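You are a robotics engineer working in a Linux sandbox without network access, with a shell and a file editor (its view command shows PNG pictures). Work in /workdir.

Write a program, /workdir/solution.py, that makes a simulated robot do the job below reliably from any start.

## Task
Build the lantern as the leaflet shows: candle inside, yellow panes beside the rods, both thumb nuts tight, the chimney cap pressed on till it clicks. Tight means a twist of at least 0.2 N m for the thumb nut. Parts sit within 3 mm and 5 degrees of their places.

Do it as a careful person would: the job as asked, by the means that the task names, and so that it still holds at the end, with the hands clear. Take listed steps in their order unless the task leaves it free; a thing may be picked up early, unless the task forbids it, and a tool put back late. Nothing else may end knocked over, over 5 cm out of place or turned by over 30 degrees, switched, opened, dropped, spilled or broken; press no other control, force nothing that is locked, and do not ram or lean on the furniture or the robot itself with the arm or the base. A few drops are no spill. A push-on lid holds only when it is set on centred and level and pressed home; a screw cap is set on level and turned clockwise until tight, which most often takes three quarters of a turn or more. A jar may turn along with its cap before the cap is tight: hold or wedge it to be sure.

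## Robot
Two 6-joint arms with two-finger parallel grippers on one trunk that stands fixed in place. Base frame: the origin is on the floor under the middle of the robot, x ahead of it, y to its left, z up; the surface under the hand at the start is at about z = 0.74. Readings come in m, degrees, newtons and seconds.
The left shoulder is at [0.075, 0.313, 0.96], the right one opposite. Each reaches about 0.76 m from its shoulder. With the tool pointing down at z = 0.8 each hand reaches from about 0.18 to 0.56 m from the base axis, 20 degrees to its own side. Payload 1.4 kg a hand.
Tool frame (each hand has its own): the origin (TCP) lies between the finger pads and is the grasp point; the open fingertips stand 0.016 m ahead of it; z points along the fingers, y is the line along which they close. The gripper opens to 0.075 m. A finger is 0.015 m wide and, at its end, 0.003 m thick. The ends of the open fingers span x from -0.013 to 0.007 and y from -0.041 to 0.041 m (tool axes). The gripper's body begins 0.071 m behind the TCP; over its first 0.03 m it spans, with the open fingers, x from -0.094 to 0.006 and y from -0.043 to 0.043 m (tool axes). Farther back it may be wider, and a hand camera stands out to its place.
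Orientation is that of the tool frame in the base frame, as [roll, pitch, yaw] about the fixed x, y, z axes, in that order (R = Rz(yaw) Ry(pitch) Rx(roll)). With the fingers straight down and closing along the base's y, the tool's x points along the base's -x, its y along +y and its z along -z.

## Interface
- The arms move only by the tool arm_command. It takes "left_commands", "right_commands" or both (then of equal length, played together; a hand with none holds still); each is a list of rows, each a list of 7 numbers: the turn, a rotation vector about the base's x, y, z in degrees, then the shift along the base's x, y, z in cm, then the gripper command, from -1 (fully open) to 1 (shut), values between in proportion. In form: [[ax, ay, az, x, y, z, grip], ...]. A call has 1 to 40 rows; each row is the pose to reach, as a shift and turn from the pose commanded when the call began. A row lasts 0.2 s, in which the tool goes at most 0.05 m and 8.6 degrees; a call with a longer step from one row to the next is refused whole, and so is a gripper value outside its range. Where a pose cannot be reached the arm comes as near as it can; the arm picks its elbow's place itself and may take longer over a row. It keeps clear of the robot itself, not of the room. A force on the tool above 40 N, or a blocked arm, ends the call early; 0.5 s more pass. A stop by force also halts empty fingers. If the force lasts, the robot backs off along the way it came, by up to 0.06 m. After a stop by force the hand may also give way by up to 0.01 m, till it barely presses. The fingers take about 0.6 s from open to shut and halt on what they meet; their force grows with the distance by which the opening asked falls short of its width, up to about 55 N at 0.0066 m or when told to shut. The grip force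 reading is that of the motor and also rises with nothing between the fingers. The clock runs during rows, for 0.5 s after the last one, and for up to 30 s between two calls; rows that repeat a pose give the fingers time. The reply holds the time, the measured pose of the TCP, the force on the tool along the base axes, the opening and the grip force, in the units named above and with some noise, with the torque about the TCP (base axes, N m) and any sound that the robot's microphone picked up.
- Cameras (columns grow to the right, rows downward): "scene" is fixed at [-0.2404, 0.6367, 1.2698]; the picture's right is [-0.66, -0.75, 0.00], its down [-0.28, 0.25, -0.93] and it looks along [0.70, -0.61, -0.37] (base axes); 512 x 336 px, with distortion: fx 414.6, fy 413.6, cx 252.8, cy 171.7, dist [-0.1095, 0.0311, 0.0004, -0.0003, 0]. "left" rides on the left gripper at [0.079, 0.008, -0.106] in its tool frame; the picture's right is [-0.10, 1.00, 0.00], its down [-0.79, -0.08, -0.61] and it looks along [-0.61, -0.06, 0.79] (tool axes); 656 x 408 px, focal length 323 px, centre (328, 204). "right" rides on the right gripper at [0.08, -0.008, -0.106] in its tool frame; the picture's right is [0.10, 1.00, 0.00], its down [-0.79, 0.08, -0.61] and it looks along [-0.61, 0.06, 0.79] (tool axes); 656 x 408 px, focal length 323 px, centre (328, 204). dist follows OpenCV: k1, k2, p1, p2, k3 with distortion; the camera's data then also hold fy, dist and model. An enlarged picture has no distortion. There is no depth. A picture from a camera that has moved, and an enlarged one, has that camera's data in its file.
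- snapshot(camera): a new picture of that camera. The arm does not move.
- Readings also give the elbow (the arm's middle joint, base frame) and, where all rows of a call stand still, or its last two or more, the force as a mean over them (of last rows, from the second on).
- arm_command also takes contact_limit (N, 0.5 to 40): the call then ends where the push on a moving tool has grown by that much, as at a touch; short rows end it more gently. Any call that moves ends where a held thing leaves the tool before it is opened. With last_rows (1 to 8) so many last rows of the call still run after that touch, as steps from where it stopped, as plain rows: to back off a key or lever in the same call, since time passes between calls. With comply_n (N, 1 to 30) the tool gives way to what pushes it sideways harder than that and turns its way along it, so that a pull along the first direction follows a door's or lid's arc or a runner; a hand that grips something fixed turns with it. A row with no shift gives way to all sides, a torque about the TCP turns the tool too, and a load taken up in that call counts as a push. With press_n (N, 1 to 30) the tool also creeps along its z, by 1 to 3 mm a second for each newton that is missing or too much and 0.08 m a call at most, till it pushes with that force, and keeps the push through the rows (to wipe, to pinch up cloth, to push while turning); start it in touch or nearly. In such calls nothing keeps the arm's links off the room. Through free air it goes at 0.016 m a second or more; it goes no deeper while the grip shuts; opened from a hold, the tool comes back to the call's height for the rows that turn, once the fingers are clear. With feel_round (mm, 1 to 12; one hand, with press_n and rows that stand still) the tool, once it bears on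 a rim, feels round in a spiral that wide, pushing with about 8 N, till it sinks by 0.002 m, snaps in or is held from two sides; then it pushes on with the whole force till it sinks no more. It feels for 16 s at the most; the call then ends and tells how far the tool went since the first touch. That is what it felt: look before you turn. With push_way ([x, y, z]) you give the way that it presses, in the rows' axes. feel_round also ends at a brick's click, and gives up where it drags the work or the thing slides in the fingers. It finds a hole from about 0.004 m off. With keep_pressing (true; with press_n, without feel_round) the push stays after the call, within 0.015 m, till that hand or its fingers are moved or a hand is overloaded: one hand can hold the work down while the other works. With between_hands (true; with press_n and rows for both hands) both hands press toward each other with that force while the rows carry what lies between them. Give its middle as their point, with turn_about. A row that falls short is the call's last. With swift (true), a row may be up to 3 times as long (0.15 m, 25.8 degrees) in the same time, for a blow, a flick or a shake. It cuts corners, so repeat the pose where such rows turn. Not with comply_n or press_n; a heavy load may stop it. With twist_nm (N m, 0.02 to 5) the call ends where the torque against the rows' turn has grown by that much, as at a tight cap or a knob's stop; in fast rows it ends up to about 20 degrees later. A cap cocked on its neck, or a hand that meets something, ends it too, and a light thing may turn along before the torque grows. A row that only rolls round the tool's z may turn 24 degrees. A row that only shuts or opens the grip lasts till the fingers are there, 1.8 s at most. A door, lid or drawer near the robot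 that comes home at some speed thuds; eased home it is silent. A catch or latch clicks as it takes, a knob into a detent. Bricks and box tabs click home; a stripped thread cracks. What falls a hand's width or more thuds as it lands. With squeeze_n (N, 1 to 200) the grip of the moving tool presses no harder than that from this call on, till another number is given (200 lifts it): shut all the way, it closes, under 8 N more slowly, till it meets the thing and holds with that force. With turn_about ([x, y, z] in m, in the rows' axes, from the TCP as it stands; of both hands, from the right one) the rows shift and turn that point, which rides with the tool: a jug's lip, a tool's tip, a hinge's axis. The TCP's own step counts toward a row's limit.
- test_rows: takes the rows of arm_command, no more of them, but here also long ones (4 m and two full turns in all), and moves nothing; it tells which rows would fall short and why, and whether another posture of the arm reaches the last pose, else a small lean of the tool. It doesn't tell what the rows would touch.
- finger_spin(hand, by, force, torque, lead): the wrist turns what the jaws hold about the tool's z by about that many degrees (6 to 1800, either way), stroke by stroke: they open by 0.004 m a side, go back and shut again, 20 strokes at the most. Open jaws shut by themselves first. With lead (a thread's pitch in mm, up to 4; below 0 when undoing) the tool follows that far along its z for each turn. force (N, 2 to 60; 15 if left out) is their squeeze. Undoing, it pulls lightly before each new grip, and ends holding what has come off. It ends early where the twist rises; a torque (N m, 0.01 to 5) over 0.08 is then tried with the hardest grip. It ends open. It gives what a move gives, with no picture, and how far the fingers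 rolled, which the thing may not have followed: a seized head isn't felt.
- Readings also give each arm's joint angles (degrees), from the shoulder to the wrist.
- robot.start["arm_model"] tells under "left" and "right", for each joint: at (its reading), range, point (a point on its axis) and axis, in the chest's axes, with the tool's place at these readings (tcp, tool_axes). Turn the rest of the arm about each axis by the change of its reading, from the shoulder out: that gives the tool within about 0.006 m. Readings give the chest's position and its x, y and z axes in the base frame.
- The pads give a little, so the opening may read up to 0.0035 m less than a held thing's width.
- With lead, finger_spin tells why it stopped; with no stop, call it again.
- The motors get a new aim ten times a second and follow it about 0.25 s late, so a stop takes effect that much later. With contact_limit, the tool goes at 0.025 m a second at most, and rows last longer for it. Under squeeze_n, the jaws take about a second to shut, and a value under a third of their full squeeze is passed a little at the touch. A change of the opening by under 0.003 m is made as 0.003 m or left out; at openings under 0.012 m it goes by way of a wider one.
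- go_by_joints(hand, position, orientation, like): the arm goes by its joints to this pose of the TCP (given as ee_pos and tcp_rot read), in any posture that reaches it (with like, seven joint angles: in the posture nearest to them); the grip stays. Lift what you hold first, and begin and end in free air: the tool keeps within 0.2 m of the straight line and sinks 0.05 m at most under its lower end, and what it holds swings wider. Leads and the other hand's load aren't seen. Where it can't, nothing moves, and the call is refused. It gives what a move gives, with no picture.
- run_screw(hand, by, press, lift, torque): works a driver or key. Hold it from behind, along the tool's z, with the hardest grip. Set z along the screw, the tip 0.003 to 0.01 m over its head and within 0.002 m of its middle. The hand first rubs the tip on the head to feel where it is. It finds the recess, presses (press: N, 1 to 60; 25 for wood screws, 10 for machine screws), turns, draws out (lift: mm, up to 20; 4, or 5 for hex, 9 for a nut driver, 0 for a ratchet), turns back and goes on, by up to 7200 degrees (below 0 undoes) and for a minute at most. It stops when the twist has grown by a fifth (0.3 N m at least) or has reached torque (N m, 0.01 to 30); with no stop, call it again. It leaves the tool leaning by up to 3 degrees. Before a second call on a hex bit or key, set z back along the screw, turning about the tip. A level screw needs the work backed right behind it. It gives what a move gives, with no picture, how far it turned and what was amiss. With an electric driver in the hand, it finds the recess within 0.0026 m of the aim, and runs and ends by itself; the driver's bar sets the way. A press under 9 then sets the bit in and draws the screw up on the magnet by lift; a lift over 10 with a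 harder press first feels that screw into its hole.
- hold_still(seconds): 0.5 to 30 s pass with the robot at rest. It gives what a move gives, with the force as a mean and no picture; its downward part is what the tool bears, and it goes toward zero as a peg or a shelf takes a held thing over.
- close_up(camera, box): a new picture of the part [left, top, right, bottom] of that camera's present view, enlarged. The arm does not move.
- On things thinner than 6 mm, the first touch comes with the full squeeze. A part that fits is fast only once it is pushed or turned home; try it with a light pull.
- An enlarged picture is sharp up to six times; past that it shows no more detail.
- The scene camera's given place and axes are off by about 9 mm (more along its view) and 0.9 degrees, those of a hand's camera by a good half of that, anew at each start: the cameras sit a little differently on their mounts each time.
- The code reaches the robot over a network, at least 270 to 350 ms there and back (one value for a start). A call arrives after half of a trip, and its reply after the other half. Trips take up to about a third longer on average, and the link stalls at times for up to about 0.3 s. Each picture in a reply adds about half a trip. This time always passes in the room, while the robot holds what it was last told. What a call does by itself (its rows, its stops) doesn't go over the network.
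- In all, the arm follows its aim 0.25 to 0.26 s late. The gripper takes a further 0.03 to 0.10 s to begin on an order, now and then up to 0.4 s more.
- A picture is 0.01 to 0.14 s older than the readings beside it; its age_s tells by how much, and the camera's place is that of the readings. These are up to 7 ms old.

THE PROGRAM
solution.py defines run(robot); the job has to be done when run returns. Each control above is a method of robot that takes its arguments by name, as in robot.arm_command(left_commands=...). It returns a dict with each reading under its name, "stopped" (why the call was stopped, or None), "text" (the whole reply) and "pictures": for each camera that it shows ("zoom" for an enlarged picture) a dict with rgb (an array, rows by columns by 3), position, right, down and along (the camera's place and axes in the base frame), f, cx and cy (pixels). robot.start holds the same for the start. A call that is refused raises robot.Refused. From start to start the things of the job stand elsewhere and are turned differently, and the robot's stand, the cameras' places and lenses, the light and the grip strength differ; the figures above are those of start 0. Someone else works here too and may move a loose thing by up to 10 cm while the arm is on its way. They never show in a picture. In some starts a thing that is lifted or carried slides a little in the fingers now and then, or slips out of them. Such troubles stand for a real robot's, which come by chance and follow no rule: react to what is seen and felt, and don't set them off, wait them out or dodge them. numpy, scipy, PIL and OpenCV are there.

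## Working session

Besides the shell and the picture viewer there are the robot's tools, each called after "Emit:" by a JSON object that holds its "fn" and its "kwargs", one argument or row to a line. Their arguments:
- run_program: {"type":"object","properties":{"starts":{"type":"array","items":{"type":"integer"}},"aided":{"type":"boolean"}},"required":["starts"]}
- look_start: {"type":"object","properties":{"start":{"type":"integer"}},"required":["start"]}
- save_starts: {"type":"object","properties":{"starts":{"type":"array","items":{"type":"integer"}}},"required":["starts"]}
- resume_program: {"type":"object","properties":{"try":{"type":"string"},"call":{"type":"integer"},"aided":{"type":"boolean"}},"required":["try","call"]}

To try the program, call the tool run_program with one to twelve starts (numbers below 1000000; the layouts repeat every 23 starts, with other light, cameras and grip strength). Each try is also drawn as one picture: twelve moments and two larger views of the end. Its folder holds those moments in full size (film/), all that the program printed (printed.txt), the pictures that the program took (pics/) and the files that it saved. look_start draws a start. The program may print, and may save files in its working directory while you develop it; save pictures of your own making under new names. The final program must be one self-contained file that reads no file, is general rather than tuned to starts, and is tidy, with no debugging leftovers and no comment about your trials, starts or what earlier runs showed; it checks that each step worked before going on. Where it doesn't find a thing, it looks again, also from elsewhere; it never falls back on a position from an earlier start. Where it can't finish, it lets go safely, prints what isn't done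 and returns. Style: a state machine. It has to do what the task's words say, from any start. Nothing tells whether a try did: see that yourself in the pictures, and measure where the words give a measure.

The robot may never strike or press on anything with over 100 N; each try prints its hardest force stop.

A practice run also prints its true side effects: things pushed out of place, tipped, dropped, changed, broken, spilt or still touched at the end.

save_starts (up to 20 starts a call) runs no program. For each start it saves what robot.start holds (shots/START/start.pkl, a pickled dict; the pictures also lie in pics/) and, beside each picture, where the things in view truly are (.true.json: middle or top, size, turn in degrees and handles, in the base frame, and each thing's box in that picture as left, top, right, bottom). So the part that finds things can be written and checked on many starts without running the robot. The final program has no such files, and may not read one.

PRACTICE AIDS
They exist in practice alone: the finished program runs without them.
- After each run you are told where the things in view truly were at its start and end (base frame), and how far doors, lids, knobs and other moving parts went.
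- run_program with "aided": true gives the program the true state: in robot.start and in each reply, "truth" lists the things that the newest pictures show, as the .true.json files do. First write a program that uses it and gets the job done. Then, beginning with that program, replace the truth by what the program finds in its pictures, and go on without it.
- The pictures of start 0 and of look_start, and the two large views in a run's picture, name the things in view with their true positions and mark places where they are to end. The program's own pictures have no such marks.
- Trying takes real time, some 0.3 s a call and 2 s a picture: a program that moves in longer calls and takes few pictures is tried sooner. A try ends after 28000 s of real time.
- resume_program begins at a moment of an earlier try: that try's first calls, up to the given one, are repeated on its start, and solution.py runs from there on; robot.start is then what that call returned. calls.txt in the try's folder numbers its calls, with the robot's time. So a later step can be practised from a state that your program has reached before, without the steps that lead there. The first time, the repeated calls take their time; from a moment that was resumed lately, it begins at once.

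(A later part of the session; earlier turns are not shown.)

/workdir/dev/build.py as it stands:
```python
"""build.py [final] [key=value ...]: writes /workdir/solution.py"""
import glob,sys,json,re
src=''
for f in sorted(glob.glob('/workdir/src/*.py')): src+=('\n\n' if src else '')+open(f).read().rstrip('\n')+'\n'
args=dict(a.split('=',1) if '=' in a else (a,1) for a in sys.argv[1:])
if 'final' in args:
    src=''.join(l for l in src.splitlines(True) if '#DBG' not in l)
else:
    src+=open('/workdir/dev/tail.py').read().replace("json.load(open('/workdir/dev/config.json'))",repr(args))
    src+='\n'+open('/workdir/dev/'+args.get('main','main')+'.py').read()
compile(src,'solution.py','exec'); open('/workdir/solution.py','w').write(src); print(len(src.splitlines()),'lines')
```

Emit:
{"fn": "run_program", "kwargs": {
  "starts": [335,336,337,338,339,340,341,342,343,344,345,346]
}}

```text
start 335: the program ran to its end; ended at 1408 s after 613 calls; force stops 0; side effects: none; picture: runs/063_start335/film.png
truly, at the start (base frame, m): lantern base middle [0.468, -0.033, 0.813], turned -92.0 degrees; grooved post middle [0.607, 0.132, 0.812], turned -98.0 degrees; grooved post middle [0.561, 0.138, 0.812], turned -98.0 degrees; grooved post middle [0.516, 0.144, 0.812], turned -98.0 degrees; grooved post middle [0.47, 0.151, 0.812], turned -98.0 degrees; red glass pane middle [0.62, 0.237, 0.802], turned -98.0 degrees; red glass pane middle [0.574, 0.243, 0.802], turned -98.0 degrees; yellow glass pane middle [0.532, 0.249, 0.802], turned -98.0 degrees; yellow glass pane middle [0.486, 0.255, 0.802], turned -98.0 degrees; pillar candle middle [0.504, -0.177, 0.77], turned 95.0 degrees; lantern roof middle [0.628, -0.333, 0.781], turned -73.0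 degrees; thumb nut middle [0.441, -0.283, 0.749], turned -89.0 degrees; thumb nut middle [0.485, -0.337, 0.757], turned 90.0 degrees; chimney cap middle [0.467, -0.403, 0.762], turned 92.0 degrees; teal t-shirt middle [0.503, 0.489, 0.772], its own corners (two of the hem, then the upper outer ends) [[0.424, 0.485, 0.741], [0.496, 0.493, 0.741], [0.552, 0.391, 0.741], [0.448, 0.566, 0.741]], the middle of its top edge [0.587, 0.466, 0.745], 20% lying open; striped cloth middle [0.477, -0.615, 0.761], its own corners [[0.583, -0.601, 0.753], [0.55, -0.693, 0.741], [0.472, -0.666, 0.788], [0.414, -0.519, 0.741]], 25% lying open
truly, at the end (base frame, m): lantern base middle [0.282, -0.017, 0.813], turned -91.0 degrees; grooved post middle [0.233, 0.035, 0.808], turned 179.0 degrees; grooved post middle [0.333, 0.032, 0.808], turned -91.0 degrees; grooved post middle [0.231, -0.065, 0.808], turned 179.0 degrees; grooved post middle [0.331, -0.068, 0.808], turned 178.0 degrees; red glass pane middle [0.232, -0.015, 0.816], turned 89.0 degrees; red glass pane middle [0.331, -0.018, 0.816], turned 89.0 degrees; yellow glass pane middle [0.283, 0.033, 0.816], turned 178.0 degrees; yellow glass pane middle [0.281, -0.066, 0.816], turned 178.0 degrees; pillar candle middle [0.281, -0.017, 0.794], turned 124.0 degrees; lantern roof middle [0.283, -0.016, 0.901], turned -92.0 degrees; thumb nut middle [0.28, -0.097, 0.882], turned -69.0 degrees; thumb nut middle [0.284, 0.063, 0.882], turned 55.0 degrees; chimney cap middle [0.283, -0.016, 0.936], turned 178.0 degrees; teal t-shirt middle [0.503, 0.489, 0.772], its own corners (two of the hem, then the upper outer ends) [[0.424, 0.485, 0.741], [0.496, 0.493, 0.741], [0.552, 0.391, 0.741], [0.448, 0.566, 0.741]], the middle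 of its top edge [0.587, 0.466, 0.745], 20% lying open; pane stand middle [0.547, 0.206, 0.757], turned -98.0 degrees

start 336: the program ran to its end; ended at 1453 s after 633 calls; force stops 0; side effects: none; picture: runs/063_start336/film.png
truly, at the start (base frame, m): lantern base middle [0.499, -0.075, 0.813], turned -100.0 degrees; grooved post middle [0.601, 0.148, 0.812], turned -83.0 degrees; grooved post middle [0.555, 0.143, 0.812], turned -83.0 degrees; grooved post middle [0.51, 0.137, 0.812], turned -83.0 degrees; grooved post middle [0.464, 0.132, 0.812], turned -83.0 degrees; red glass pane middle [0.587, 0.253, 0.802], turned -83.0 degrees; red glass pane middle [0.541, 0.248, 0.802], turned -83.0 degrees; yellow glass pane middle [0.499, 0.242, 0.802], turned -83.0 degrees; yellow glass pane middle [0.453, 0.237, 0.802], turned -83.0 degrees; pillar candle middle [0.38, -0.184, 0.77], turned 10.0 degrees; lantern roof middle [0.595, -0.31, 0.781], turned -90.0 degrees; thumb nut middle [0.432, -0.276, 0.747], turned -155.0 degrees; thumb nut middle [0.485, -0.337, 0.757], turned 90.0 degrees; chimney cap middle [0.392, -0.426, 0.752], turned -77.0 degrees; teal t-shirt middle [0.503, 0.489, 0.772], its own corners (two of the hem, then the upper outer ends) [[0.424, 0.485, 0.741], [0.496, 0.493, 0.741], [0.552, 0.391, 0.741], [0.448, 0.566, 0.741]], the middle of its top edge [0.587, 0.466, 0.745], 20% lying open; square parts board middle [0.56, -0.31, 0.745], turned -90.0 degrees
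truly, at the end (base frame, m): lantern base middle [0.271, -0.024, 0.813], turned -104.0 degrees; grooved post middle [0.234, 0.036, 0.808], turned -104.0 degrees; grooved post middle [0.21, -0.061, 0.808], turned 166.0 degrees; grooved post middle [0.331, 0.012, 0.808], turned -104.0 degrees; grooved post middle [0.307, -0.085, 0.808], turned -104.0 degrees; red glass pane middle [0.221, -0.013, 0.816], turned -104.0 degrees; red glass pane middle [0.319, -0.037, 0.816], turned -104.0 degrees; yellow glass pane middle [0.282, 0.025, 0.816], turned -14.0 degrees; yellow glass pane middle [0.258, -0.073, 0.816], turned -14.0 degrees; pillar candle middle [0.27, -0.025, 0.794], turned -33.0 degrees; lantern roof middle [0.271, -0.024, 0.901], turned -103.0 degrees; thumb nut middle [0.29, 0.053, 0.882], turned 152.0 degrees; thumb nut middle [0.251, -0.102, 0.882], turned 111.0 degrees; chimney cap middle [0.271, -0.024, 0.936], turned 15.0 degrees; pane stand middle [0.526, 0.204, 0.757], turned -82.0 degrees; teal t-shirt middle [0.503, 0.489, 0.772], its own corners (two of the hem, then the upper outer ends) [[0.424, 0.485, 0.741], [0.496, 0.493, 0.741], [0.552, 0.391, 0.741], [0.448, 0.566, 0.741]], the middle of its top edge [0.587, 0.466, 0.745], 20% lying open

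start 337: the program ran to its end; ended at 1482 s after 638 calls; force stops 0; side effects: none; picture: runs/063_start337/film.png
truly, at the start (base frame, m): lantern base middle [0.464, -0.023, 0.813], turned -104.0 degrees; grooved post middle [0.611, 0.168, 0.812], turned -90.0 degrees; grooved post middle [0.565, 0.168, 0.812], turned -90.0 degrees; grooved post middle [0.519, 0.168, 0.812], turned -90.0 degrees; grooved post middle [0.473, 0.167, 0.812], turned -90.0 degrees; red glass pane middle [0.608, 0.274, 0.802], turned -90.0 degrees; red glass pane middle [0.562, 0.274, 0.802], turned -90.0 degrees; yellow glass pane middle [0.519, 0.274, 0.802], turned -90.0 degrees; yellow glass pane middle [0.473, 0.273, 0.802], turned -90.0 degrees; pillar candle middle [0.511, -0.202, 0.78], turned 81.0 degrees; lantern roof middle [0.681, -0.366, 0.78], turned 81.0 degrees; thumb nut middle [0.388, -0.315, 0.747], turned -56.0 degrees; thumb nut middle [0.485, -0.337, 0.757], turned 90.0 degrees; chimney cap middle [0.397, -0.438, 0.752], turned -64.0 degrees; teal t-shirt middle [0.503, 0.489, 0.772], its own corners (two of the hem, then the upper outer ends) [[0.424, 0.485, 0.741], [0.496, 0.493, 0.741], [0.552, 0.391, 0.741], [0.448, 0.566, 0.741]], the middle of its top edge [0.587, 0.467, 0.745], 20% lying open; pane stand middle [0.541, 0.234, 0.757], turned -90.0 degrees
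truly, at the end (base frame, m): lantern base middle [0.292, -0.013, 0.813], turned -106.0 degrees; grooved post middle [0.257, 0.048, 0.808], turned -105.0 degrees; grooved post middle [0.231, -0.048, 0.808], turned 165.0 degrees; grooved post middle [0.354, 0.021, 0.808], turned -106.0 degrees; grooved post middle [0.327, -0.075, 0.808], turned -106.0 degrees; red glass pane middle [0.244, 0.0, 0.816], turned -105.0 degrees; red glass pane middle [0.34, -0.027, 0.816], turned 74.0 degrees; yellow glass pane middle [0.306, 0.035, 0.816], turned 164.0 degrees; yellow glass pane middle [0.279, -0.062, 0.816], turned 164.0 degrees; pillar candle middle [0.292, -0.013, 0.794], turned 140.0 degrees; lantern roof middle [0.293, -0.013, 0.901], turned 75.0 degrees; thumb nut middle [0.271, -0.091, 0.882], turned 125.0 degrees; chimney cap middle [0.293, -0.013, 0.936], turned 22.0 degrees; pane stand middle [0.543, 0.233, 0.757], turned -89.0 degrees; teal t-shirt middle [0.503, 0.489, 0.772], its own corners (two of the hem, then the upper outer ends) [[0.424, 0.485, 0.741], [0.496, 0.493, 0.741], [0.552, 0.391, 0.741], [0.448, 0.566, 0.741]], the middle of its top edge [0.587, 0.467, 0.745], 20% lying open; square parts board middle [0.56, -0.31, 0.745], turned -90.0 degrees
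fetch: stopped in row 9 (left hand): the held thing left the tool; the commanded pose is now the measured one

start 338: the program ran to its end; ended at 1597 s after 681 calls; force stops 0; side effects: none; picture: runs/063_start338/film.png
truly, at the start (base frame, m): lantern base middle [0.502, 0.045, 0.813], turned -79.0 degrees; grooved post middle [0.605, 0.256, 0.812], turned -90.0 degrees; grooved post middle [0.559, 0.255, 0.812], turned -90.0 degrees; grooved post middle [0.513, 0.255, 0.812], turned -90.0 degrees; grooved post middle [0.467, 0.255, 0.812], turned -90.0 degrees; red glass pane middle [0.603, 0.362, 0.802], turned -90.0 degrees; red glass pane middle [0.557, 0.361, 0.802], turned -90.0 degrees; yellow glass pane middle [0.514, 0.361, 0.802], turned -90.0 degrees; yellow glass pane middle [0.468, 0.361, 0.802], turned -90.0 degrees; pillar candle middle [0.419, -0.115, 0.77], turned 134.0 degrees; lantern roof middle [0.653, -0.293, 0.781], turned 165.0 degrees; thumb nut middle [0.37, -0.173, 0.747], turned 93.0 degrees; thumb nut middle [0.507, -0.259, 0.757], turned 87.0 degrees; chimney cap middle [0.473, -0.352, 0.757], turned 154.0 degrees; teal t-shirt middle [0.503, 0.589, 0.772], its own corners (two of the hem, then the upper outer ends) [[0.424, 0.585, 0.741], [0.496, 0.593, 0.741], [0.552, 0.491, 0.741], [0.448, 0.666, 0.741]], the middle of its top edge [0.587, 0.566, 0.745], 20% lying open; square parts board middle [0.583, -0.237, 0.745], turned -93.0 degrees
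truly, at the end (base frame, m): lantern base middle [0.279, -0.017, 0.813], turned -82.0 degrees; grooved post middle [0.223, 0.026, 0.808], turned -172.0 degrees; grooved post middle [0.323, 0.039, 0.808], turned -172.0 degrees; grooved post middle [0.236, -0.073, 0.808], turned -172.0 degrees; grooved post middle [0.336, -0.06, 0.808], turned -173.0 degrees; red glass pane middle [0.229, -0.023, 0.816], turned 98.0 degrees; red glass pane middle [0.329, -0.01, 0.816], turned 98.0 degrees; yellow glass pane middle [0.272, 0.033, 0.816], turned -172.0 degrees; yellow glass pane middle [0.286, -0.066, 0.816], turned -172.0 degrees; pillar candle middle [0.279, -0.017, 0.794], turned 142.0 degrees; lantern roof middle [0.279, -0.016, 0.901], turned -82.0 degrees; thumb nut middle [0.269, 0.062, 0.882], turned 20.0 degrees; thumb nut middle [0.29, -0.096, 0.882], turned 93.0 degrees; chimney cap middle [0.279, -0.016, 0.936], turned -49.0 degrees; pane stand middle [0.538, 0.321, 0.757], turned -89.0 degrees; striped cloth middle [0.477, -0.515, 0.761], its own corners [[0.583, -0.501, 0.753], [0.55, -0.593, 0.741], [0.472, -0.566, 0.788], [0.414, -0.419, 0.741]], 25% lying open

start 339: the program ran to its end; ended at 675 s after 271 calls; force stops 1, the hardest at 40 N; side effects: lamp post is still touched; picture: runs/063_start339/film.png
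truly, at the start (base frame, m): lantern base middle [0.465, 0.146, 0.813], turned -78.0 degrees; grooved post middle [0.6, 0.362, 0.812], turned -82.0 degrees; grooved post middle [0.555, 0.356, 0.812], turned -82.0 degrees; grooved post middle [0.509, 0.349, 0.812], turned -82.0 degrees; grooved post middle [0.464, 0.343, 0.812], turned -82.0 degrees; red glass pane middle [0.584, 0.467, 0.802], turned -82.0 degrees; red glass pane middle [0.539, 0.461, 0.802], turned -82.0 degrees; yellow glass pane middle [0.496, 0.455, 0.802], turned -82.0 degrees; yellow glass pane middle [0.451, 0.448, 0.802], turned -82.0 degrees; pillar candle middle [0.421, -0.011, 0.77], turned -145.0 degrees; lantern roof middle [0.655, -0.128, 0.781], turned -174.0 degrees; thumb nut middle [0.498, -0.069, 0.757], turned 115.0 degrees; thumb nut middle [0.485, -0.137, 0.757], turned 90.0 degrees; chimney cap middle [0.419, -0.204, 0.752], turned 144.0 degrees; striped cloth middle [0.477, -0.415, 0.761], its own corners [[0.583, -0.401, 0.753], [0.55, -0.493, 0.741], [0.472, -0.466, 0.788], [0.414, -0.319, 0.741]], 25% lying open; teal t-shirt middle [0.503, 0.689, 0.772], its own corners (two of the hem, then the upper outer ends) [[0.424, 0.685, 0.741], [0.496, 0.693, 0.741], [0.552, 0.591, 0.741], [0.448, 0.766, 0.741]], the middle of its top edge [0.587, 0.667, 0.745], 20% lying open
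truly, at the end (base frame, m): lantern base middle [0.29, -0.011, 0.813], turned -81.0 degrees; grooved post middle [0.331, 0.046, 0.808], turned -171.0 degrees; grooved post middle [0.248, -0.069, 0.808], turned -171.0 degrees; grooved post middle [0.347, -0.053, 0.808], turned -171.0 degrees; grooved post middle [0.259, 0.298, 0.999], turned 179.0 degrees; red glass pane middle [0.584, 0.467, 0.802], turned -82.0 degrees; red glass pane middle [0.539, 0.461, 0.802], turned -82.0 degrees; yellow glass pane middle [0.496, 0.455, 0.802], turned -82.0 degrees; yellow glass pane middle [0.451, 0.448, 0.802], turned -82.0 degrees; pillar candle middle [0.289, -0.012, 0.794], turned -77.0 degrees; lantern roof middle [0.655, -0.128, 0.781], turned -174.0 degrees; thumb nut middle [0.498, -0.069, 0.757], turned 115.0 degrees; thumb nut middle [0.485, -0.137, 0.757], turned 90.0 degrees; chimney cap middle [0.419, -0.204, 0.752], turned 144.0 degrees; striped cloth middle [0.477, -0.415, 0.761], its own corners [[0.583, -0.401, 0.753], [0.55, -0.493, 0.741], [0.472, -0.466, 0.788], [0.414, -0.319, 0.741]], 25% lying open; pane stand middle [0.523, 0.418, 0.757], turned -82.0 degrees
draw_base: stopped in row 4 (left hand): the force on the tool passed its limit at 40 N (the readings are from after the stop); the commanded pose is now the measured one
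draw_base: the base is not where it was
fetch: stopped in row 9 (left hand): the held thing left the tool; the commanded pose is now the measured one
fetch: the post is not where it was
regrip: no free way for the left arm
recover: no free way for the left arm
recover: no free way for the left arm
recover: no free way for the left arm
recover: no free way for the left arm
recover: no free way for the left arm
recover: no free way for the left arm
recover: no free way for the left arm
recover: no free way for the left arm
recover: no free way for the left arm
recover: no free way for the left arm
recover: no free way for the left arm
recover: no free way for the left arm
recover: no free way for the left arm
recover: no free way for the left arm
recover: no free way for the left arm
recover: no free way for the left arm
recover: no free way for the left arm
recover: no free way for the left arm
recover: no free way for the left arm
recover: no free way for the left arm
recover: no free way for the left arm
recover: no free way for the left arm
recover: no free way for the left arm
recover: no free way for the left arm
recover: no free way for the left arm
recover: no free way for the left arm
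recover: no free way for the left arm
recover: no free way for the left arm
recover: no free way for the left arm
recover: no free way for the left arm
recover: no free way for the left arm
recover: no free way for the left arm
recover: no free way for the left arm
recover: no free way for the left arm
recover: no free way for the left arm
recover: no free way for the left arm
recover: no free way for the left arm
recover: no free way for the left arm
give_up: no free way for the left arm
give_up: no free way for the left arm
Not done: fit post, fit red pane, fit red pane, fit yellow pane, fit yellow pane, fit roof, fit nut, fit nut, fit cap

start 340: the program ran to its end; ended at 1393 s after 623 calls; force stops 0; side effects: none; picture: runs/063_start340/film.png
truly, at the start (base frame, m): lantern base middle [0.481, -0.059, 0.813], turned -98.0 degrees; grooved post middle [0.628, 0.183, 0.812], turned -80.0 degrees; grooved post middle [0.582, 0.176, 0.812], turned -80.0 degrees; grooved post middle [0.537, 0.168, 0.812], turned -80.0 degrees; grooved post middle [0.492, 0.16, 0.812], turned -80.0 degrees; red glass pane middle [0.608, 0.288, 0.802], turned -80.0 degrees; red glass pane middle [0.563, 0.28, 0.802], turned -80.0 degrees; yellow glass pane middle [0.52, 0.273, 0.802], turned -80.0 degrees; yellow glass pane middle [0.475, 0.265, 0.802], turned -80.0 degrees; pillar candle middle [0.483, -0.225, 0.78], turned -160.0 degrees; lantern roof middle [0.616, -0.359, 0.781], turned 170.0 degrees; thumb nut middle [0.409, -0.28, 0.747], turned 22.0 degrees; thumb nut middle [0.479, -0.353, 0.757], turned 89.0 degrees; chimney cap middle [0.408, -0.41, 0.752], turned -93.0 degrees; teal t-shirt middle [0.503, 0.489, 0.772], its own corners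 (two of the hem, then the upper outer ends) [[0.424, 0.485, 0.741], [0.496, 0.493, 0.741], [0.552, 0.391, 0.741], [0.448, 0.566, 0.741]], the middle of its top edge [0.587, 0.467, 0.745], 20% lying open; striped cloth middle [0.477, -0.615, 0.761], its own corners [[0.583, -0.601, 0.753], [0.55, -0.693, 0.741], [0.472, -0.666, 0.788], [0.414, -0.519, 0.741]], 25% lying open
truly, at the end (base frame, m): lantern base middle [0.28, -0.02, 0.813], turned -99.0 degrees; grooved post middle [0.238, 0.037, 0.808], turned 171.0 degrees; grooved post middle [0.336, 0.022, 0.808], turned -98.0 degrees; grooved post middle [0.223, -0.062, 0.808], turned 172.0 degrees; grooved post middle [0.322, -0.077, 0.808], turned 172.0 degrees; red glass pane middle [0.23, -0.013, 0.816], turned -99.0 degrees; red glass pane middle [0.329, -0.027, 0.816], turned -99.0 degrees; yellow glass pane middle [0.287, 0.03, 0.816], turned -8.0 degrees; yellow glass pane middle [0.272, -0.069, 0.816], turned -8.0 degrees; pillar candle middle [0.279, -0.02, 0.794], turned -112.0 degrees; lantern roof middle [0.279, -0.019, 0.901], turned -98.0 degrees; thumb nut middle [0.268, -0.099, 0.882], turned 120.0 degrees; chimney cap middle [0.279, -0.019, 0.936], turned -160.0 degrees; teal t-shirt middle [0.503, 0.489, 0.772], its own corners (two of the hem, then the upper outer ends) [[0.424, 0.485, 0.741], [0.496, 0.493, 0.741], [0.552, 0.391, 0.741], [0.448, 0.566, 0.741]], the middle of its top edge [0.587, 0.467, 0.745], 20% lying open; pane stand middle [0.55, 0.236, 0.757], turned -80.0 degrees; square parts board middle [0.555, -0.328, 0.745], turned -91.0 degrees

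start 341: the program ran to its end; ended at 1389 s after 601 calls; force stops 0; side effects: none; picture: runs/063_start341/film.png
truly, at the start (base frame, m): lantern base middle [0.486, -0.028, 0.813], turned -85.0 degrees; grooved post middle [0.626, 0.181, 0.812], turned -80.0 degrees; grooved post middle [0.581, 0.173, 0.812], turned -80.0 degrees; grooved post middle [0.536, 0.165, 0.812], turned -80.0 degrees; grooved post middle [0.49, 0.156, 0.812], turned -80.0 degrees; red glass pane middle [0.606, 0.285, 0.802], turned -80.0 degrees; red glass pane middle [0.561, 0.277, 0.802], turned -80.0 degrees; yellow glass pane middle [0.518, 0.269, 0.802], turned -80.0 degrees; yellow glass pane middle [0.473, 0.261, 0.802], turned -80.0 degrees; pillar candle middle [0.372, -0.185, 0.77], turned -25.0 degrees; lantern roof middle [0.652, -0.412, 0.781], turned -118.0 degrees; thumb nut middle [0.371, -0.264, 0.747], turned 89.0 degrees; thumb nut middle [0.482, -0.36, 0.757], turned 89.0 degrees; chimney cap middle [0.452, -0.447, 0.758], turned 55.0 degrees; teal t-shirt middle [0.503, 0.489, 0.772], its own corners (two of the hem, then the upper outer ends) [[0.424, 0.485, 0.741], [0.496, 0.493, 0.741], [0.552, 0.391, 0.741], [0.448, 0.566, 0.741]], the middle of its top edge [0.587, 0.466, 0.745], 20% lying open; square parts board middle [0.558, -0.333, 0.745], turned -91.0 degrees
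truly, at the end (base frame, m): lantern base middle [0.29, -0.013, 0.813], turned -87.0 degrees; grooved post middle [0.237, 0.034, 0.808], turned -177.0 degrees; grooved post middle [0.337, 0.04, 0.808], turned -177.0 degrees; grooved post middle [0.242, -0.066, 0.808], turned -177.0 degrees; grooved post middle [0.342, -0.061, 0.808], turned -177.0 degrees; red glass pane middle [0.24, -0.016, 0.816], turned -87.0 degrees; red glass pane middle [0.339, -0.011, 0.816], turned -87.0 degrees; yellow glass pane middle [0.288, 0.037, 0.816], turned 3.0 degrees; yellow glass pane middle [0.293, -0.063, 0.816], turned 3.0 degrees; pillar candle middle [0.289, -0.014, 0.794], turned -7.0 degrees; lantern roof middle [0.291, -0.012, 0.901], turned -87.0 degrees; thumb nut middle [0.285, 0.067, 0.882], turned -130.0 degrees; thumb nut middle [0.294, -0.093, 0.882], turned 135.0 degrees; chimney cap middle [0.291, -0.012, 0.936], turned -137.0 degrees; teal t-shirt middle [0.503, 0.489, 0.772], its own corners (two of the hem, then the upper outer ends) [[0.424, 0.485, 0.741], [0.496, 0.493, 0.741], [0.552, 0.391, 0.741], [0.448, 0.566, 0.741]], the middle of its top edge [0.587, 0.466, 0.745], 20% lying open; pane stand middle [0.55, 0.234, 0.757], turned -79.0 degrees

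start 342: the program ran to its end; ended at 1426 s after 610 calls; force stops 0; side effects: none; picture: runs/063_start342/film.png
truly, at the start (base frame, m): lantern base middle [0.481, 0.041, 0.813], turned -97.0 degrees; grooved post middle [0.625, 0.274, 0.812], turned -79.0 degrees; grooved post middle [0.58, 0.265, 0.812], turned -79.0 degrees; grooved post middle [0.535, 0.257, 0.812], turned -79.0 degrees; grooved post middle [0.49, 0.248, 0.812], turned -79.0 degrees; red glass pane middle [0.604, 0.377, 0.802], turned -79.0 degrees; red glass pane middle [0.559, 0.369, 0.802], turned -79.0 degrees; yellow glass pane middle [0.517, 0.361, 0.802], turned -79.0 degrees; yellow glass pane middle [0.472, 0.352, 0.802], turned -79.0 degrees; pillar candle middle [0.513, -0.113, 0.78], turned -146.0 degrees; lantern roof middle [0.619, -0.242, 0.781], turned 178.0 degrees; thumb nut middle [0.418, -0.168, 0.747], turned 121.0 degrees; thumb nut middle [0.485, -0.237, 0.757], turned 90.0 degrees; chimney cap middle [0.488, -0.373, 0.752], turned -162.0 degrees; striped cloth middle [0.477, -0.515, 0.761], its own corners [[0.583, -0.501, 0.753], [0.55, -0.593, 0.741], [0.472, -0.566, 0.788], [0.414, -0.419, 0.741]], 25% lying open; teal t-shirt middle [0.503, 0.589, 0.772], its own corners (two of the hem, then the upper outer ends) [[0.424, 0.585, 0.741], [0.496, 0.593, 0.741], [0.552, 0.491, 0.741], [0.448, 0.666, 0.741]], the middle of its top edge [0.587, 0.567, 0.745], 20% lying open
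truly, at the end (base frame, m): lantern base middle [0.273, -0.011, 0.813], turned -93.0 degrees; grooved post middle [0.225, 0.041, 0.808], turned 177.0 degrees; grooved post middle [0.325, 0.036, 0.808], turned -93.0 degrees; grooved post middle [0.22, -0.059, 0.808], turned 178.0 degrees; grooved post middle [0.32, -0.064, 0.808], turned 177.0 degrees; red glass pane middle [0.223, -0.009, 0.816], turned 87.0 degrees; red glass pane middle [0.323, -0.014, 0.816], turned 87.0 degrees; yellow glass pane middle [0.275, 0.038, 0.816], turned 177.0 degrees; yellow glass pane middle [0.271, -0.061, 0.816], turned 177.0 degrees; pillar candle middle [0.273, -0.011, 0.794], turned -120.0 degrees; lantern roof middle [0.272, -0.01, 0.901], turned -93.0 degrees; thumb nut middle [0.277, 0.068, 0.882], turned -142.0 degrees; thumb nut middle [0.269, -0.091, 0.882], turned 84.0 degrees; chimney cap middle [0.272, -0.01, 0.936], turned -103.0 degrees; pane stand middle [0.544, 0.326, 0.757], turned -79.0 degrees; striped cloth middle [0.477, -0.515, 0.761], its own corners [[0.583, -0.501, 0.753], [0.55, -0.593, 0.741], [0.472, -0.566, 0.788], [0.414, -0.419, 0.741]], 25% lying open

start 343: the program ran to its end; ended at 1616 s after 717 calls; force stops 0; side effects: none; picture: runs/063_start343/film.png
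truly, at the start (base frame, m): lantern base middle [0.507, -0.042, 0.813], turned -92.0 degrees; grooved post middle [0.593, 0.136, 0.812], turned -95.0 degrees; grooved post middle [0.547, 0.141, 0.812], turned -95.0 degrees; grooved post middle [0.501, 0.145, 0.812], turned -95.0 degrees; grooved post middle [0.456, 0.149, 0.812], turned -95.0 degrees; red glass pane middle [0.601, 0.242, 0.802], turned -95.0 degrees; red glass pane middle [0.555, 0.246, 0.802], turned -95.0 degrees; yellow glass pane middle [0.513, 0.25, 0.802], turned -95.0 degrees; yellow glass pane middle [0.467, 0.254, 0.802], turned -95.0 degrees; pillar candle middle [0.454, -0.162, 0.769], turned -14.0 degrees; lantern roof middle [0.64, -0.3, 0.781], turned 5.0 degrees; thumb nut middle [0.442, -0.278, 0.752], turned 0.0 degrees; thumb nut middle [0.485, -0.337, 0.757], turned 90.0 degrees; chimney cap middle [0.484, -0.436, 0.757], turned 40.0 degrees; teal t-shirt middle [0.503, 0.489, 0.772], its own corners (two of the hem, then the upper outer ends) [[0.424, 0.485, 0.741], [0.496, 0.493, 0.741], [0.552, 0.391, 0.741], [0.448, 0.566, 0.741]], the middle of its top edge [0.587, 0.466, 0.745], 20% lying open; square parts board middle [0.56, -0.31, 0.745], turned -90.0 degrees
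truly, at the end (base frame, m): lantern base middle [0.279, -0.021, 0.813], turned -94.0 degrees; grooved post middle [0.232, 0.032, 0.808], turned 176.0 degrees; grooved post middle [0.332, 0.025, 0.808], turned -94.0 degrees; grooved post middle [0.225, -0.068, 0.808], turned 176.0 degrees; grooved post middle [0.325, -0.075, 0.808], turned 176.0 degrees; red glass pane middle [0.229, -0.018, 0.816], turned 86.0 degrees; red glass pane middle [0.328, -0.025, 0.816], turned -94.0 degrees; yellow glass pane middle [0.283, 0.029, 0.816], turned -4.0 degrees; yellow glass pane middle [0.275, -0.072, 0.816], turned -4.0 degrees; pillar candle middle [0.278, -0.022, 0.794], turned 9.0 degrees; lantern roof middle [0.278, -0.02, 0.901], turned 86.0 degrees; thumb nut middle [0.273, -0.101, 0.882], turned 5.0 degrees; thumb nut middle [0.285, 0.058, 0.882], turned -111.0 degrees; chimney cap middle [0.278, -0.02, 0.936], turned 175.0 degrees; pane stand middle [0.535, 0.208, 0.757], turned -95.0 degrees; teal t-shirt middle [0.503, 0.489, 0.772], its own corners (two of the hem, then the upper outer ends) [[0.424, 0.485, 0.741], [0.496, 0.493, 0.741], [0.552, 0.391, 0.741], [0.448, 0.566, 0.741]], the middle of its top edge [0.587, 0.466, 0.745], 20% lying open
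draw_base: stopped in row 14 (right hand): the held thing left the tool; the commanded pose is now the measured one
insert: stopped in row 3 (right hand): the held thing left the tool; the commanded pose is now the measured one

start 344: the program ran to its end; ended at 1436 s after 639 calls; force stops 0; side effects: none; picture: runs/063_start344/film.png
truly, at the start (base frame, m): lantern base middle [0.494, 0.069, 0.813], turned -84.0 degrees; grooved post middle [0.622, 0.244, 0.812], turned -89.0 degrees; grooved post middle [0.576, 0.243, 0.812], turned -89.0 degrees; grooved post middle [0.53, 0.242, 0.812], turned -89.0 degrees; grooved post middle [0.484, 0.242, 0.812], turned -89.0 degrees; red glass pane middle [0.619, 0.35, 0.802], turned -89.0 degrees; red glass pane middle [0.573, 0.349, 0.802], turned -89.0 degrees; yellow glass pane middle [0.53, 0.348, 0.802], turned -89.0 degrees; yellow glass pane middle [0.484, 0.348, 0.802], turned -89.0 degrees; pillar candle middle [0.419, -0.093, 0.77], turned -133.0 degrees; lantern roof middle [0.64, -0.268, 0.781], turned -178.0 degrees; thumb nut middle [0.416, -0.21, 0.747], turned 98.0 degrees; thumb nut middle [0.485, -0.237, 0.757], turned 90.0 degrees; chimney cap middle [0.432, -0.37, 0.752], turned 103.0 degrees; striped cloth middle [0.477, -0.515, 0.761], its own corners [[0.583, -0.501, 0.753], [0.55, -0.593, 0.741], [0.472, -0.566, 0.788], [0.414, -0.419, 0.741]], 25% lying open; teal t-shirt middle [0.503, 0.589, 0.772], its own corners (two of the hem, then the upper outer ends) [[0.424, 0.585, 0.741], [0.496, 0.593, 0.741], [0.552, 0.491, 0.741], [0.448, 0.666, 0.741]], the middle of its top edge [0.587, 0.566, 0.745], 20% lying open
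truly, at the end (base frame, m): lantern base middle [0.28, -0.019, 0.813], turned -84.0 degrees; grooved post middle [0.226, 0.025, 0.808], turned -174.0 degrees; grooved post middle [0.325, 0.035, 0.808], turned -174.0 degrees; grooved post middle [0.235, -0.074, 0.808], turned -174.0 degrees; grooved post middle [0.335, -0.064, 0.808], turned -174.0 degrees; red glass pane middle [0.23, -0.025, 0.816], turned 96.0 degrees; red glass pane middle [0.33, -0.015, 0.816], turned 96.0 degrees; yellow glass pane middle [0.275, 0.031, 0.816], turned -174.0 degrees; yellow glass pane middle [0.285, -0.07, 0.816], turned -174.0 degrees; pillar candle middle [0.28, -0.019, 0.794], turned -127.0 degrees; lantern roof middle [0.279, -0.019, 0.901], turned -84.0 degrees; thumb nut middle [0.272, 0.06, 0.882], turned 24.0 degrees; thumb nut middle [0.288, -0.099, 0.882], turned 103.0 degrees; chimney cap middle [0.279, -0.019, 0.936], turned 152.0 degrees; pane stand middle [0.554, 0.306, 0.757], turned -89.0 degrees; striped cloth middle [0.477, -0.515, 0.761], its own corners [[0.583, -0.501, 0.753], [0.55, -0.593, 0.741], [0.472, -0.566, 0.788], [0.414, -0.419, 0.741]], 25% lying open

start 345: the program ran to its end; ended at 1403 s after 621 calls; force stops 0; side effects: none; picture: runs/063_start345/film.png
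truly, at the start (base frame, m): lantern base middle [0.486, 0.076, 0.813], turned -106.0 degrees; grooved post middle [0.591, 0.258, 0.812], turned -90.0 degrees; grooved post middle [0.545, 0.258, 0.812], turned -90.0 degrees; grooved post middle [0.499, 0.258, 0.812], turned -90.0 degrees; grooved post middle [0.453, 0.258, 0.812], turned -90.0 degrees; red glass pane middle [0.589, 0.364, 0.802], turned -90.0 degrees; red glass pane middle [0.543, 0.364, 0.802], turned -90.0 degrees; yellow glass pane middle [0.5, 0.364, 0.802], turned -90.0 degrees; yellow glass pane middle [0.454, 0.364, 0.802], turned -90.0 degrees; pillar candle middle [0.371, -0.104, 0.77], turned -67.0 degrees; lantern roof middle [0.603, -0.239, 0.781], turned -95.0 degrees; thumb nut middle [0.39, -0.193, 0.747], turned 150.0 degrees; thumb nut middle [0.491, -0.257, 0.757], turned 85.0 degrees; chimney cap middle [0.479, -0.353, 0.757], turned 7.0 degrees; striped cloth middle [0.477, -0.515, 0.761], its own corners [[0.583, -0.501, 0.753], [0.55, -0.593, 0.741], [0.472, -0.566, 0.788], [0.414, -0.419, 0.741]], 25% lying open; teal t-shirt middle [0.503, 0.589, 0.772], its own corners (two of the hem, then the upper outer ends) [[0.424, 0.585, 0.741], [0.496, 0.593, 0.741], [0.552, 0.491, 0.741], [0.448, 0.666, 0.741]], the middle of its top edge [0.587, 0.567, 0.745], 20% lying open
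truly, at the end (base frame, m): lantern base middle [0.281, -0.015, 0.813], turned -102.0 degrees; grooved post middle [0.241, 0.044, 0.808], turned -102.0 degrees; grooved post middle [0.221, -0.054, 0.808], turned 168.0 degrees; grooved post middle [0.339, 0.024, 0.808], turned -102.0 degrees; grooved post middle [0.319, -0.074, 0.808], turned -102.0 degrees; red glass pane middle [0.232, -0.005, 0.816], turned 78.0 degrees; red glass pane middle [0.329, -0.025, 0.816], turned 78.0 degrees; yellow glass pane middle [0.29, 0.034, 0.816], turned 168.0 degrees; yellow glass pane middle [0.27, -0.064, 0.816], turned 168.0 degrees; pillar candle middle [0.28, -0.015, 0.794], turned -79.0 degrees; lantern roof middle [0.28, -0.015, 0.901], turned -101.0 degrees; thumb nut middle [0.297, 0.063, 0.882], turned 78.0 degrees; thumb nut middle [0.264, -0.093, 0.882], turned 113.0 degrees; chimney cap middle [0.28, -0.015, 0.936], turned 127.0 degrees; pane stand middle [0.525, 0.322, 0.757], turned -89.0 degrees; striped cloth middle [0.477, -0.515, 0.761], its own corners [[0.583, -0.501, 0.753], [0.55, -0.593, 0.741], [0.472, -0.566, 0.788], [0.414, -0.419, 0.741]], 25% lying open

start 346: the program ran to its end; ended at 1444 s after 634 calls; force stops 0; side effects: none; picture: runs/063_start346/film.png
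truly, at the start (base frame, m): lantern base middle [0.475, 0.079, 0.813], turned -76.0 degrees; grooved post middle [0.577, 0.245, 0.812], turned -98.0 degrees; grooved post middle [0.532, 0.252, 0.812], turned -98.0 degrees; grooved post middle [0.486, 0.258, 0.812], turned -98.0 degrees; grooved post middle [0.44, 0.265, 0.812], turned -98.0 degrees; red glass pane middle [0.591, 0.35, 0.802], turned -98.0 degrees; red glass pane middle [0.545, 0.357, 0.802], turned -98.0 degrees; yellow glass pane middle [0.503, 0.363, 0.802], turned -98.0 degrees; yellow glass pane middle [0.457, 0.369, 0.802], turned -98.0 degrees; pillar candle middle [0.4, -0.108, 0.77], turned -123.0 degrees; lantern roof middle [0.632, -0.312, 0.781], turned -157.0 degrees; thumb nut middle [0.503, -0.175, 0.757], turned 30.0 degrees; thumb nut middle [0.491, -0.256, 0.757], turned 92.0 degrees; chimney cap middle [0.446, -0.319, 0.758], turned 8.0 degrees; striped cloth middle [0.477, -0.515, 0.761], its own corners [[0.583, -0.501, 0.753], [0.55, -0.593, 0.741], [0.472, -0.566, 0.788], [0.414, -0.419, 0.741]], 25% lying open; teal t-shirt middle [0.503, 0.589, 0.772], its own corners (two of the hem, then the upper outer ends) [[0.424, 0.585, 0.741], [0.496, 0.593, 0.741], [0.552, 0.491, 0.741], [0.448, 0.666, 0.741]], the middle of its top edge [0.587, 0.567, 0.745], 20% lying open
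truly, at the end (base frame, m): lantern base middle [0.277, -0.016, 0.813], turned -81.0 degrees; grooved post middle [0.219, 0.025, 0.808], turned -171.0 degrees; grooved post middle [0.318, 0.041, 0.808], turned -170.0 degrees; grooved post middle [0.235, -0.074, 0.808], turned -171.0 degrees; grooved post middle [0.334, -0.058, 0.808], turned -171.0 degrees; red glass pane middle [0.227, -0.024, 0.816], turned 99.0 degrees; red glass pane middle [0.326, -0.009, 0.816], turned 99.0 degrees; yellow glass pane middle [0.268, 0.033, 0.816], turned -171.0 degrees; yellow glass pane middle [0.284, -0.066, 0.816], turned -171.0 degrees; pillar candle middle [0.276, -0.017, 0.794], turned -114.0 degrees; lantern roof middle [0.277, -0.015, 0.901], turned -81.0 degrees; thumb nut middle [0.289, -0.095, 0.882], turned 39.0 degrees; thumb nut middle [0.264, 0.063, 0.882], turned -171.0 degrees; chimney cap middle [0.277, -0.015, 0.936], turned 63.0 degrees; pane stand middle [0.523, 0.319, 0.757], turned -98.0 degrees; striped cloth middle [0.477, -0.515, 0.761], its own corners [[0.583, -0.501, 0.753], [0.55, -0.593, 0.741], [0.472, -0.566, 0.788], [0.414, -0.419, 0.741]], 25% lying open
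fetch: the nut is not where it was
```

```bash
cd /workdir; ls runs/063_start339 runs/063_start339/film; ls runs/063_start339/pics | wc -l; head -5 runs/063_start339/calls.txt | cut -c1-300; sed -n '50,80p' runs/063_start339/calls.txt | cut -c1-200; tail -32 runs/063_start339/calls.txt | cut -c1-200
```

```text
runs/063_start339:
calls.txt
film
film.png
pics
printed.txt
solution.py

runs/063_start339/film:
00_0s.png
01_30s.png
02_56s.png
03_91s.png
04_130s.png
05_163s.png
06_223s.png
07_278s.png
08_349s.png
09_441s.png
10_547s.png
11_675s.png
172
1 0.2 s snapshot
2 0.8 s snapshot
3 5.0 s arm_command
4 9.0 s arm_command
5 9.3 s snapshot
50 112.2 s arm_command
51 113.5 s arm_command
52 115.3 s arm_command
53 122.5 s arm_command
54 124.5 s arm_command
55 125.8 s arm_command
56 127.5 s arm_command
57 129.6 s arm_command
58 137.3 s arm_command
59 137.7 s close_up
60 144.9 s arm_command
61 145.2 s close_up
62 150.3 s arm_command
63 151.7 s arm_command
64 152.9 s arm_command
65 157.8 s arm_command
66 159.4 s arm_command
67 160.7 s arm_command
68 162.7 s arm_command
69 164.6 s arm_command
70 166.4 s arm_command
71 168.3 s arm_command
72 170.2 s arm_command
73 172.0 s arm_command
74 173.9 s arm_command
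75 175.8 s arm_command
76 177.7 s arm_command
77 179.2 s arm_command
78 180.4 s arm_command
79 182.0 s arm_command
80 185.3 s arm_command
240 582.2 s arm_command
241 592.6 s arm_command
242 597.2 s arm_command
243 597.6 s close_up
244 602.0 s arm_command
245 603.1 s arm_command
246 604.4 s arm_command
247 607.0 s arm_command
248 615.7 s arm_command
249 618.7 s arm_command
250 620.8 s arm_command
251 622.4 s arm_command
252 624.0 s arm_command
253 626.0 s arm_command
254 633.8 s arm_command
255 634.1 s close_up
256 637.3 s arm_command
257 637.6 s snapshot
258 639.9 s arm_command
259 640.2 s snapshot
260 642.6 s arm_command
261 642.9 s close_up
262 647.1 s arm_command
263 647.4 s close_up
264 656.6 s arm_command
265 656.9 s close_up
266 660.9 s arm_command
267 662.5 s arm_command
268 663.7 s arm_command
269 666.4 s arm_command
270 669.5 s arm_command
271 675.2 s arm_command
```

View /workdir/runs/063_start339/film.png

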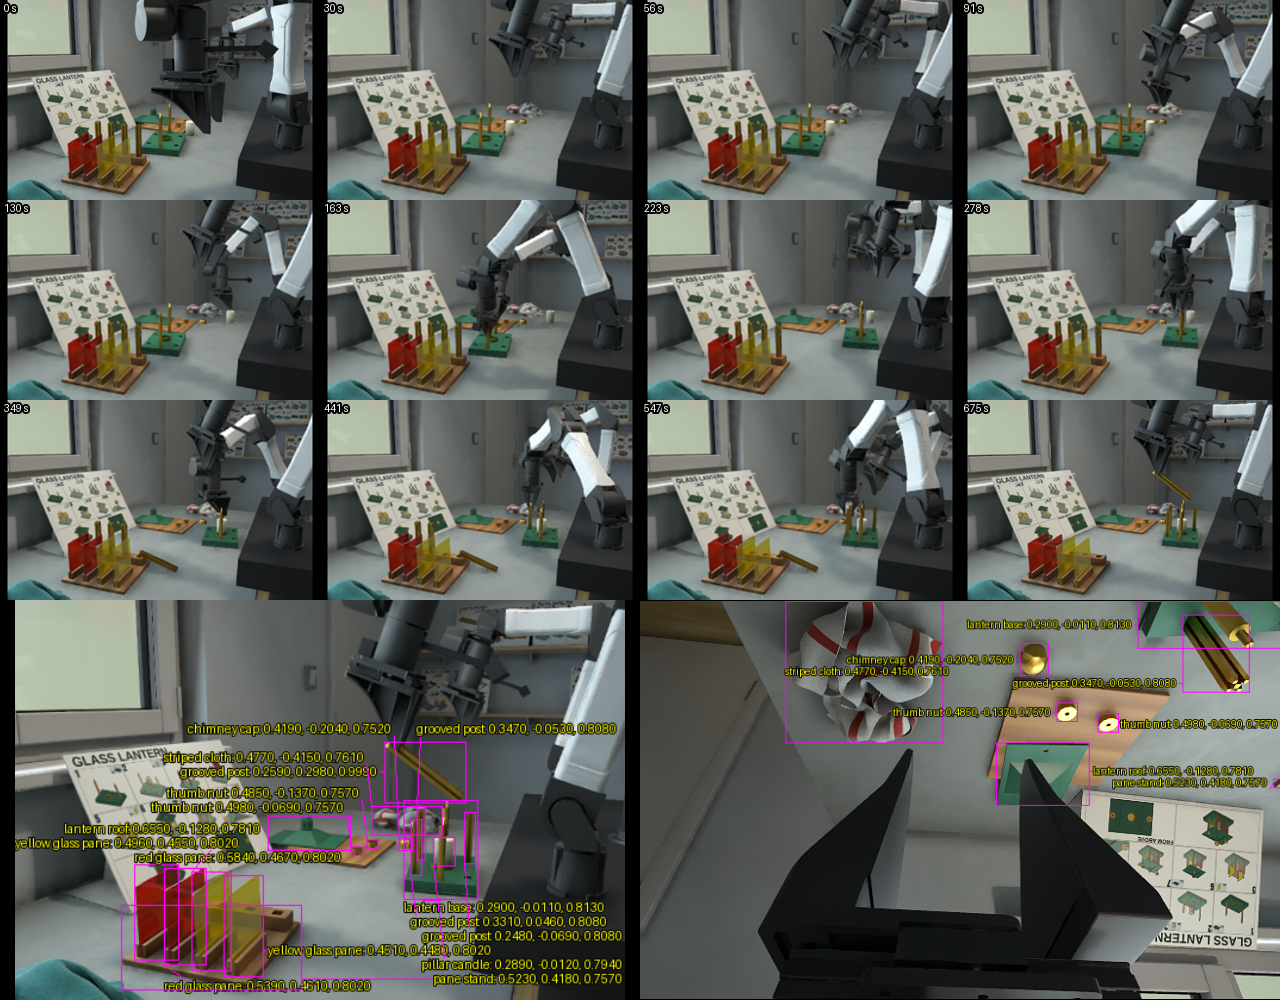

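```bash
cd /workdir && grep -a -B8 -A2 "force on the tool passed" runs/046_start225/trace.txt | sed -E 's/ +/ /g; s/\[ /[/g; s/([0-9]\.[0-9]{2})[0-9]+/\1/g' | cut -c1-220; grep -a -l "force on the tool passed" runs/0[3-6]*/trace.txt; grep -a "=====" runs/058_start316/trace.txt | awk '{print $1,$4,$5,$6}' | tr '\n' ';' | cut -c1-700; echo; grep -a " slide " runs/058_start316/trace.txt | head -14 | sed -E 's/ +/ /g; s/\[ /[/g; s/([0-9]\.[0-9]{2})[0-9]+/\1/g' | cut -c1-220; cat dev/simplan.py
```

```text
570 t1307 press 15 [1.43 -0.60 -3.93] [2.7, 2.3, 14.5] 25.8
571 t1308 press 18 [1.75 -0.90 -4.43] [0.0, 0.5, 16.7] 25.8
572 t1310 press 21 [1.23 -0.61 -4.93] [0.3, 0.7, 19.1] 25.8
573 t1311 press 24 [1.44 -0.81 -5.33] [-0.7, -1.5, 21.3] 25.8
574 t1313 press 27 [0.79 -2.30 -7.64] [0.0, 0.3, 24.6] 25.8
575 t1314 press 30 [0.62 -2.41 -10.84] [-0.9, -0.9, 28.1] 25.9
576 t1316 press 33 [0.59 -2.74 -11.22] [-1.7, -0.4, 32.1] 25.9
577 t1317 press 36 [0.71 -2.62 -11.54] [-2.7, -4.0, 34.2] 26
578 t1318 TROUBLE press stopped in row 2 (right hand): the force on the tool passed its limit at 42 N (the readings are from after the stop); the commanded pose is now the measured one
578 t1318/2013/81 ===== recover 
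581 t1323/2019/81 ===== find 
runs/035_start146/trace.txt
runs/046_start225/trace.txt
runs/050_start265/trace.txt
0 survey  ;23 find  ;46 choose  ;46 draw_base  ;57 find  ;57 choose  ;57 draw_base  ;86 find  ;86 choose  ;86 fetch candle ;92 insert  ;100 leave  ;105 choose  ;105 fetch post ;111 insert  ;126 leave  ;131 choose  ;131 fetch post ;137 insert  ;148 leave  ;153 choose  ;153 fetch post ;159 recover  ;162 find  ;166 choose  ;166 fetch post ;172 insert  ;183 leave  ;188 choose  ;188 draw_rack  ;200 find  ;200 choose  ;200 fetch post ;206 insert  ;216 leave  ;221 choose  ;221 fetch red pane;228 insert  ;238 leave  ;243 choose  ;243 fetch red pane;250 insert  ;261 leave  ;266 choose  ;266 fetch yellow pane;273 insert  ;284 leave  ;289 choose  ;289 fetch yellow pane;295 insert  ;305 leave  ;310 choo

68 t154 slide [[426. 147.3 740. ] yaw -77.3 lean 0.0] 6.61 [0.26 1.57 1.68 -0.12 -0.31 -0.41] [-2.17 -0.73 2.98 -0.08 -1.72 0.57] [0.01, 0.01]
69 t156 slide [[396.4 142.4 740. ] yaw -77.5 lean 0.0] 6.87 [0.23 2.17 3.11 -0.34 -0.91 -0.95] [-0.43 -2.58 3.65 0.03 -1.18 0.71] [0.01, 0.01]
70 t158 slide [[370.3 134.2 740. ] yaw -77.8 lean 0.0] 6.65 [1.59 -3.06 4.16 0.72 -0.12 -0.73] [1.67 2.76 4.45 -0.74 -0.69 0.98] [0.01, 0.01]
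71 t160 slide [[347.6 122.7 740. ] yaw -78.2 lean 0.0] 6.81 [0.75 0.24 4.94 0.39 -0.45 -0.44] [2.05 -2.31 5.75 0.36 -0.81 -0.05] [0.01, 0.01]
72 t162 slide [[328.5 108. 740. ] yaw -78.7 lean 0.0] 6.83 [0.97 -2.44 3.99 0.35 0.11 -0.33] [2.4 -2.19 6.55 0.71 -0.67 -0.14] [0.01, 0.01]
73 t164 slide [[312.8 89.9 740. ] yaw -79.3 lean 0.0] 6.73 [2.01 -6.7 2.58 1.71 0.13 -0.12] [2.81 -2.67 7.19 0.7 -0.1 0.33] [0.01, 0.01]
74 t165 slide [[300.7 68.6 740. ] yaw -80.1 lean 0.0] 6.27 [0.16 -12.71 3.05 2.94 0.28 0.09] [7.1 -1.53 5.33 0.8 0.38 0.72] [0.01, 0.01]
75 t167 slide [[292. 44. 740.] yaw -80.9 lean 0.0] 6.06 [0.23 -11.05 2.88 2.59 0.09 0.62] [7.46 -2.5 6.02 1.06 0.56 1.12] [0.01, 0.01]
76 t169 slide [[286.7 16.1 740. ] yaw -81.9 lean 0.0] 5.77 [-0.52 -9.25 2.85 2.55 -0.32 0.97] [9.44 -2.24 5.24 1.13 1.26 1.72] [0.01, 0.01]
77 t171 slide [[285. -15. 740.] yaw -83.0 lean 0.0] 5.37 [-0.79 -10.55 3.43 2.5 0.04 0.6 ] [11. -1.46 4.59 1.2 1.99 1.62] [0.01, 0.01]
78 t173 slide [[285. -15. 740.] yaw -83.0 lean 0.0] 5.34 [4.38 -3.02 0.19 0.62 0.9 1.17] [4.76 7.12 7. -1.38 0.7 -0.01] [0.01, 0.01]
79 t175 slide [[285. -15. 740.] yaw -83.0 lean 0.0] 4.62 [-5.45 4.5 4.14 -1.01 -0.91 2.27] [9.41 -7.38 2.53 1.5 2.21 -1.38] [0.01, 0.01]
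80 t177 slide [[285. -15. 740.] yaw -83.0 lean 0.0] 4.57 [-0.02 -2.42 4.01 0.7 -0.27 1.53] [8.31 3.98 5.28 -0.66 1.27 -0.02] [0.01, 0.01]
194 t410 slide [[490.8 419.6 740.2] yaw 7.8 lean 0.3] 4.71 [3.16 0.63 1.16 -0.25 0.12 0.66] [0.03]
from base import *
import re
# replay choose + route offline for every post/pane
def sim(j):
    old=j.way; s=j.choose(); w=j.way
    if s!='fetch': return s
    arm,th=w.arm,j.part
    arm.held=th; T=rise(th.pose@w.grip,LIFT); s0=sag_room(arm,T); T=rise(T,s0); arm.q=arm.goal=arm.joints(T); arm.opening=th.kind.width*MM
    th.parent,th.local,arm.held=arm,inverse(w.grip),th
    H=j.holding(arm,j.place,FITTINGS[th.kind.name].entry+14*MM); sag=sag_room(arm,H); H=rise(H,sag)
    t=time.time()
    try: view=j.watching(arm,j.place,H)
    except Trouble as e: return 'NOVIEW'
    o=j.other(arm); o.q=o.goal=o.joints(view)
    p=j.route(arm,H,sag); tag=''
    if p is None:
        o.q=o.goal=o.joints(PARKED[o.hand]); p=j.route(arm,H,sag); tag='P'
    return f"{angle_between(w.grip[:3,2],-Z):.0f}({angle_between(old.grip[:3,2],-Z):.0f})s{s0*1e3:.0f},{sag*1e3:.0f}:{tag}{p and len(p)}"
for d in sorted(sum((glob.glob(f'/workdir/runs/{p}_*') for p in sys.argv[1:]),[])):
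    cks=[l.split()[0] for l in open(d+'/trace.txt',errors='ignore') if re.search('===== fetch (post|red|yellow)',l)]
    print(d[-12:],*[sim(load(f'{d}/ck/{ck}.pkl')) for ck in cks],flush=True)
```

```bash
cd /workdir && cat > solution.py <<'E'
def run(robot):
    print(" | ".join(l for l in robot.start["text"].split("\n") if "chest" not in l))
    for camera in ("scene", "left", "right"):
        robot.snapshot(camera=camera)
    print(" | ".join(l for l in robot.hold_still(seconds=1)["text"].split("\n") if "force" in l))
E
```

```text
(no output)
```

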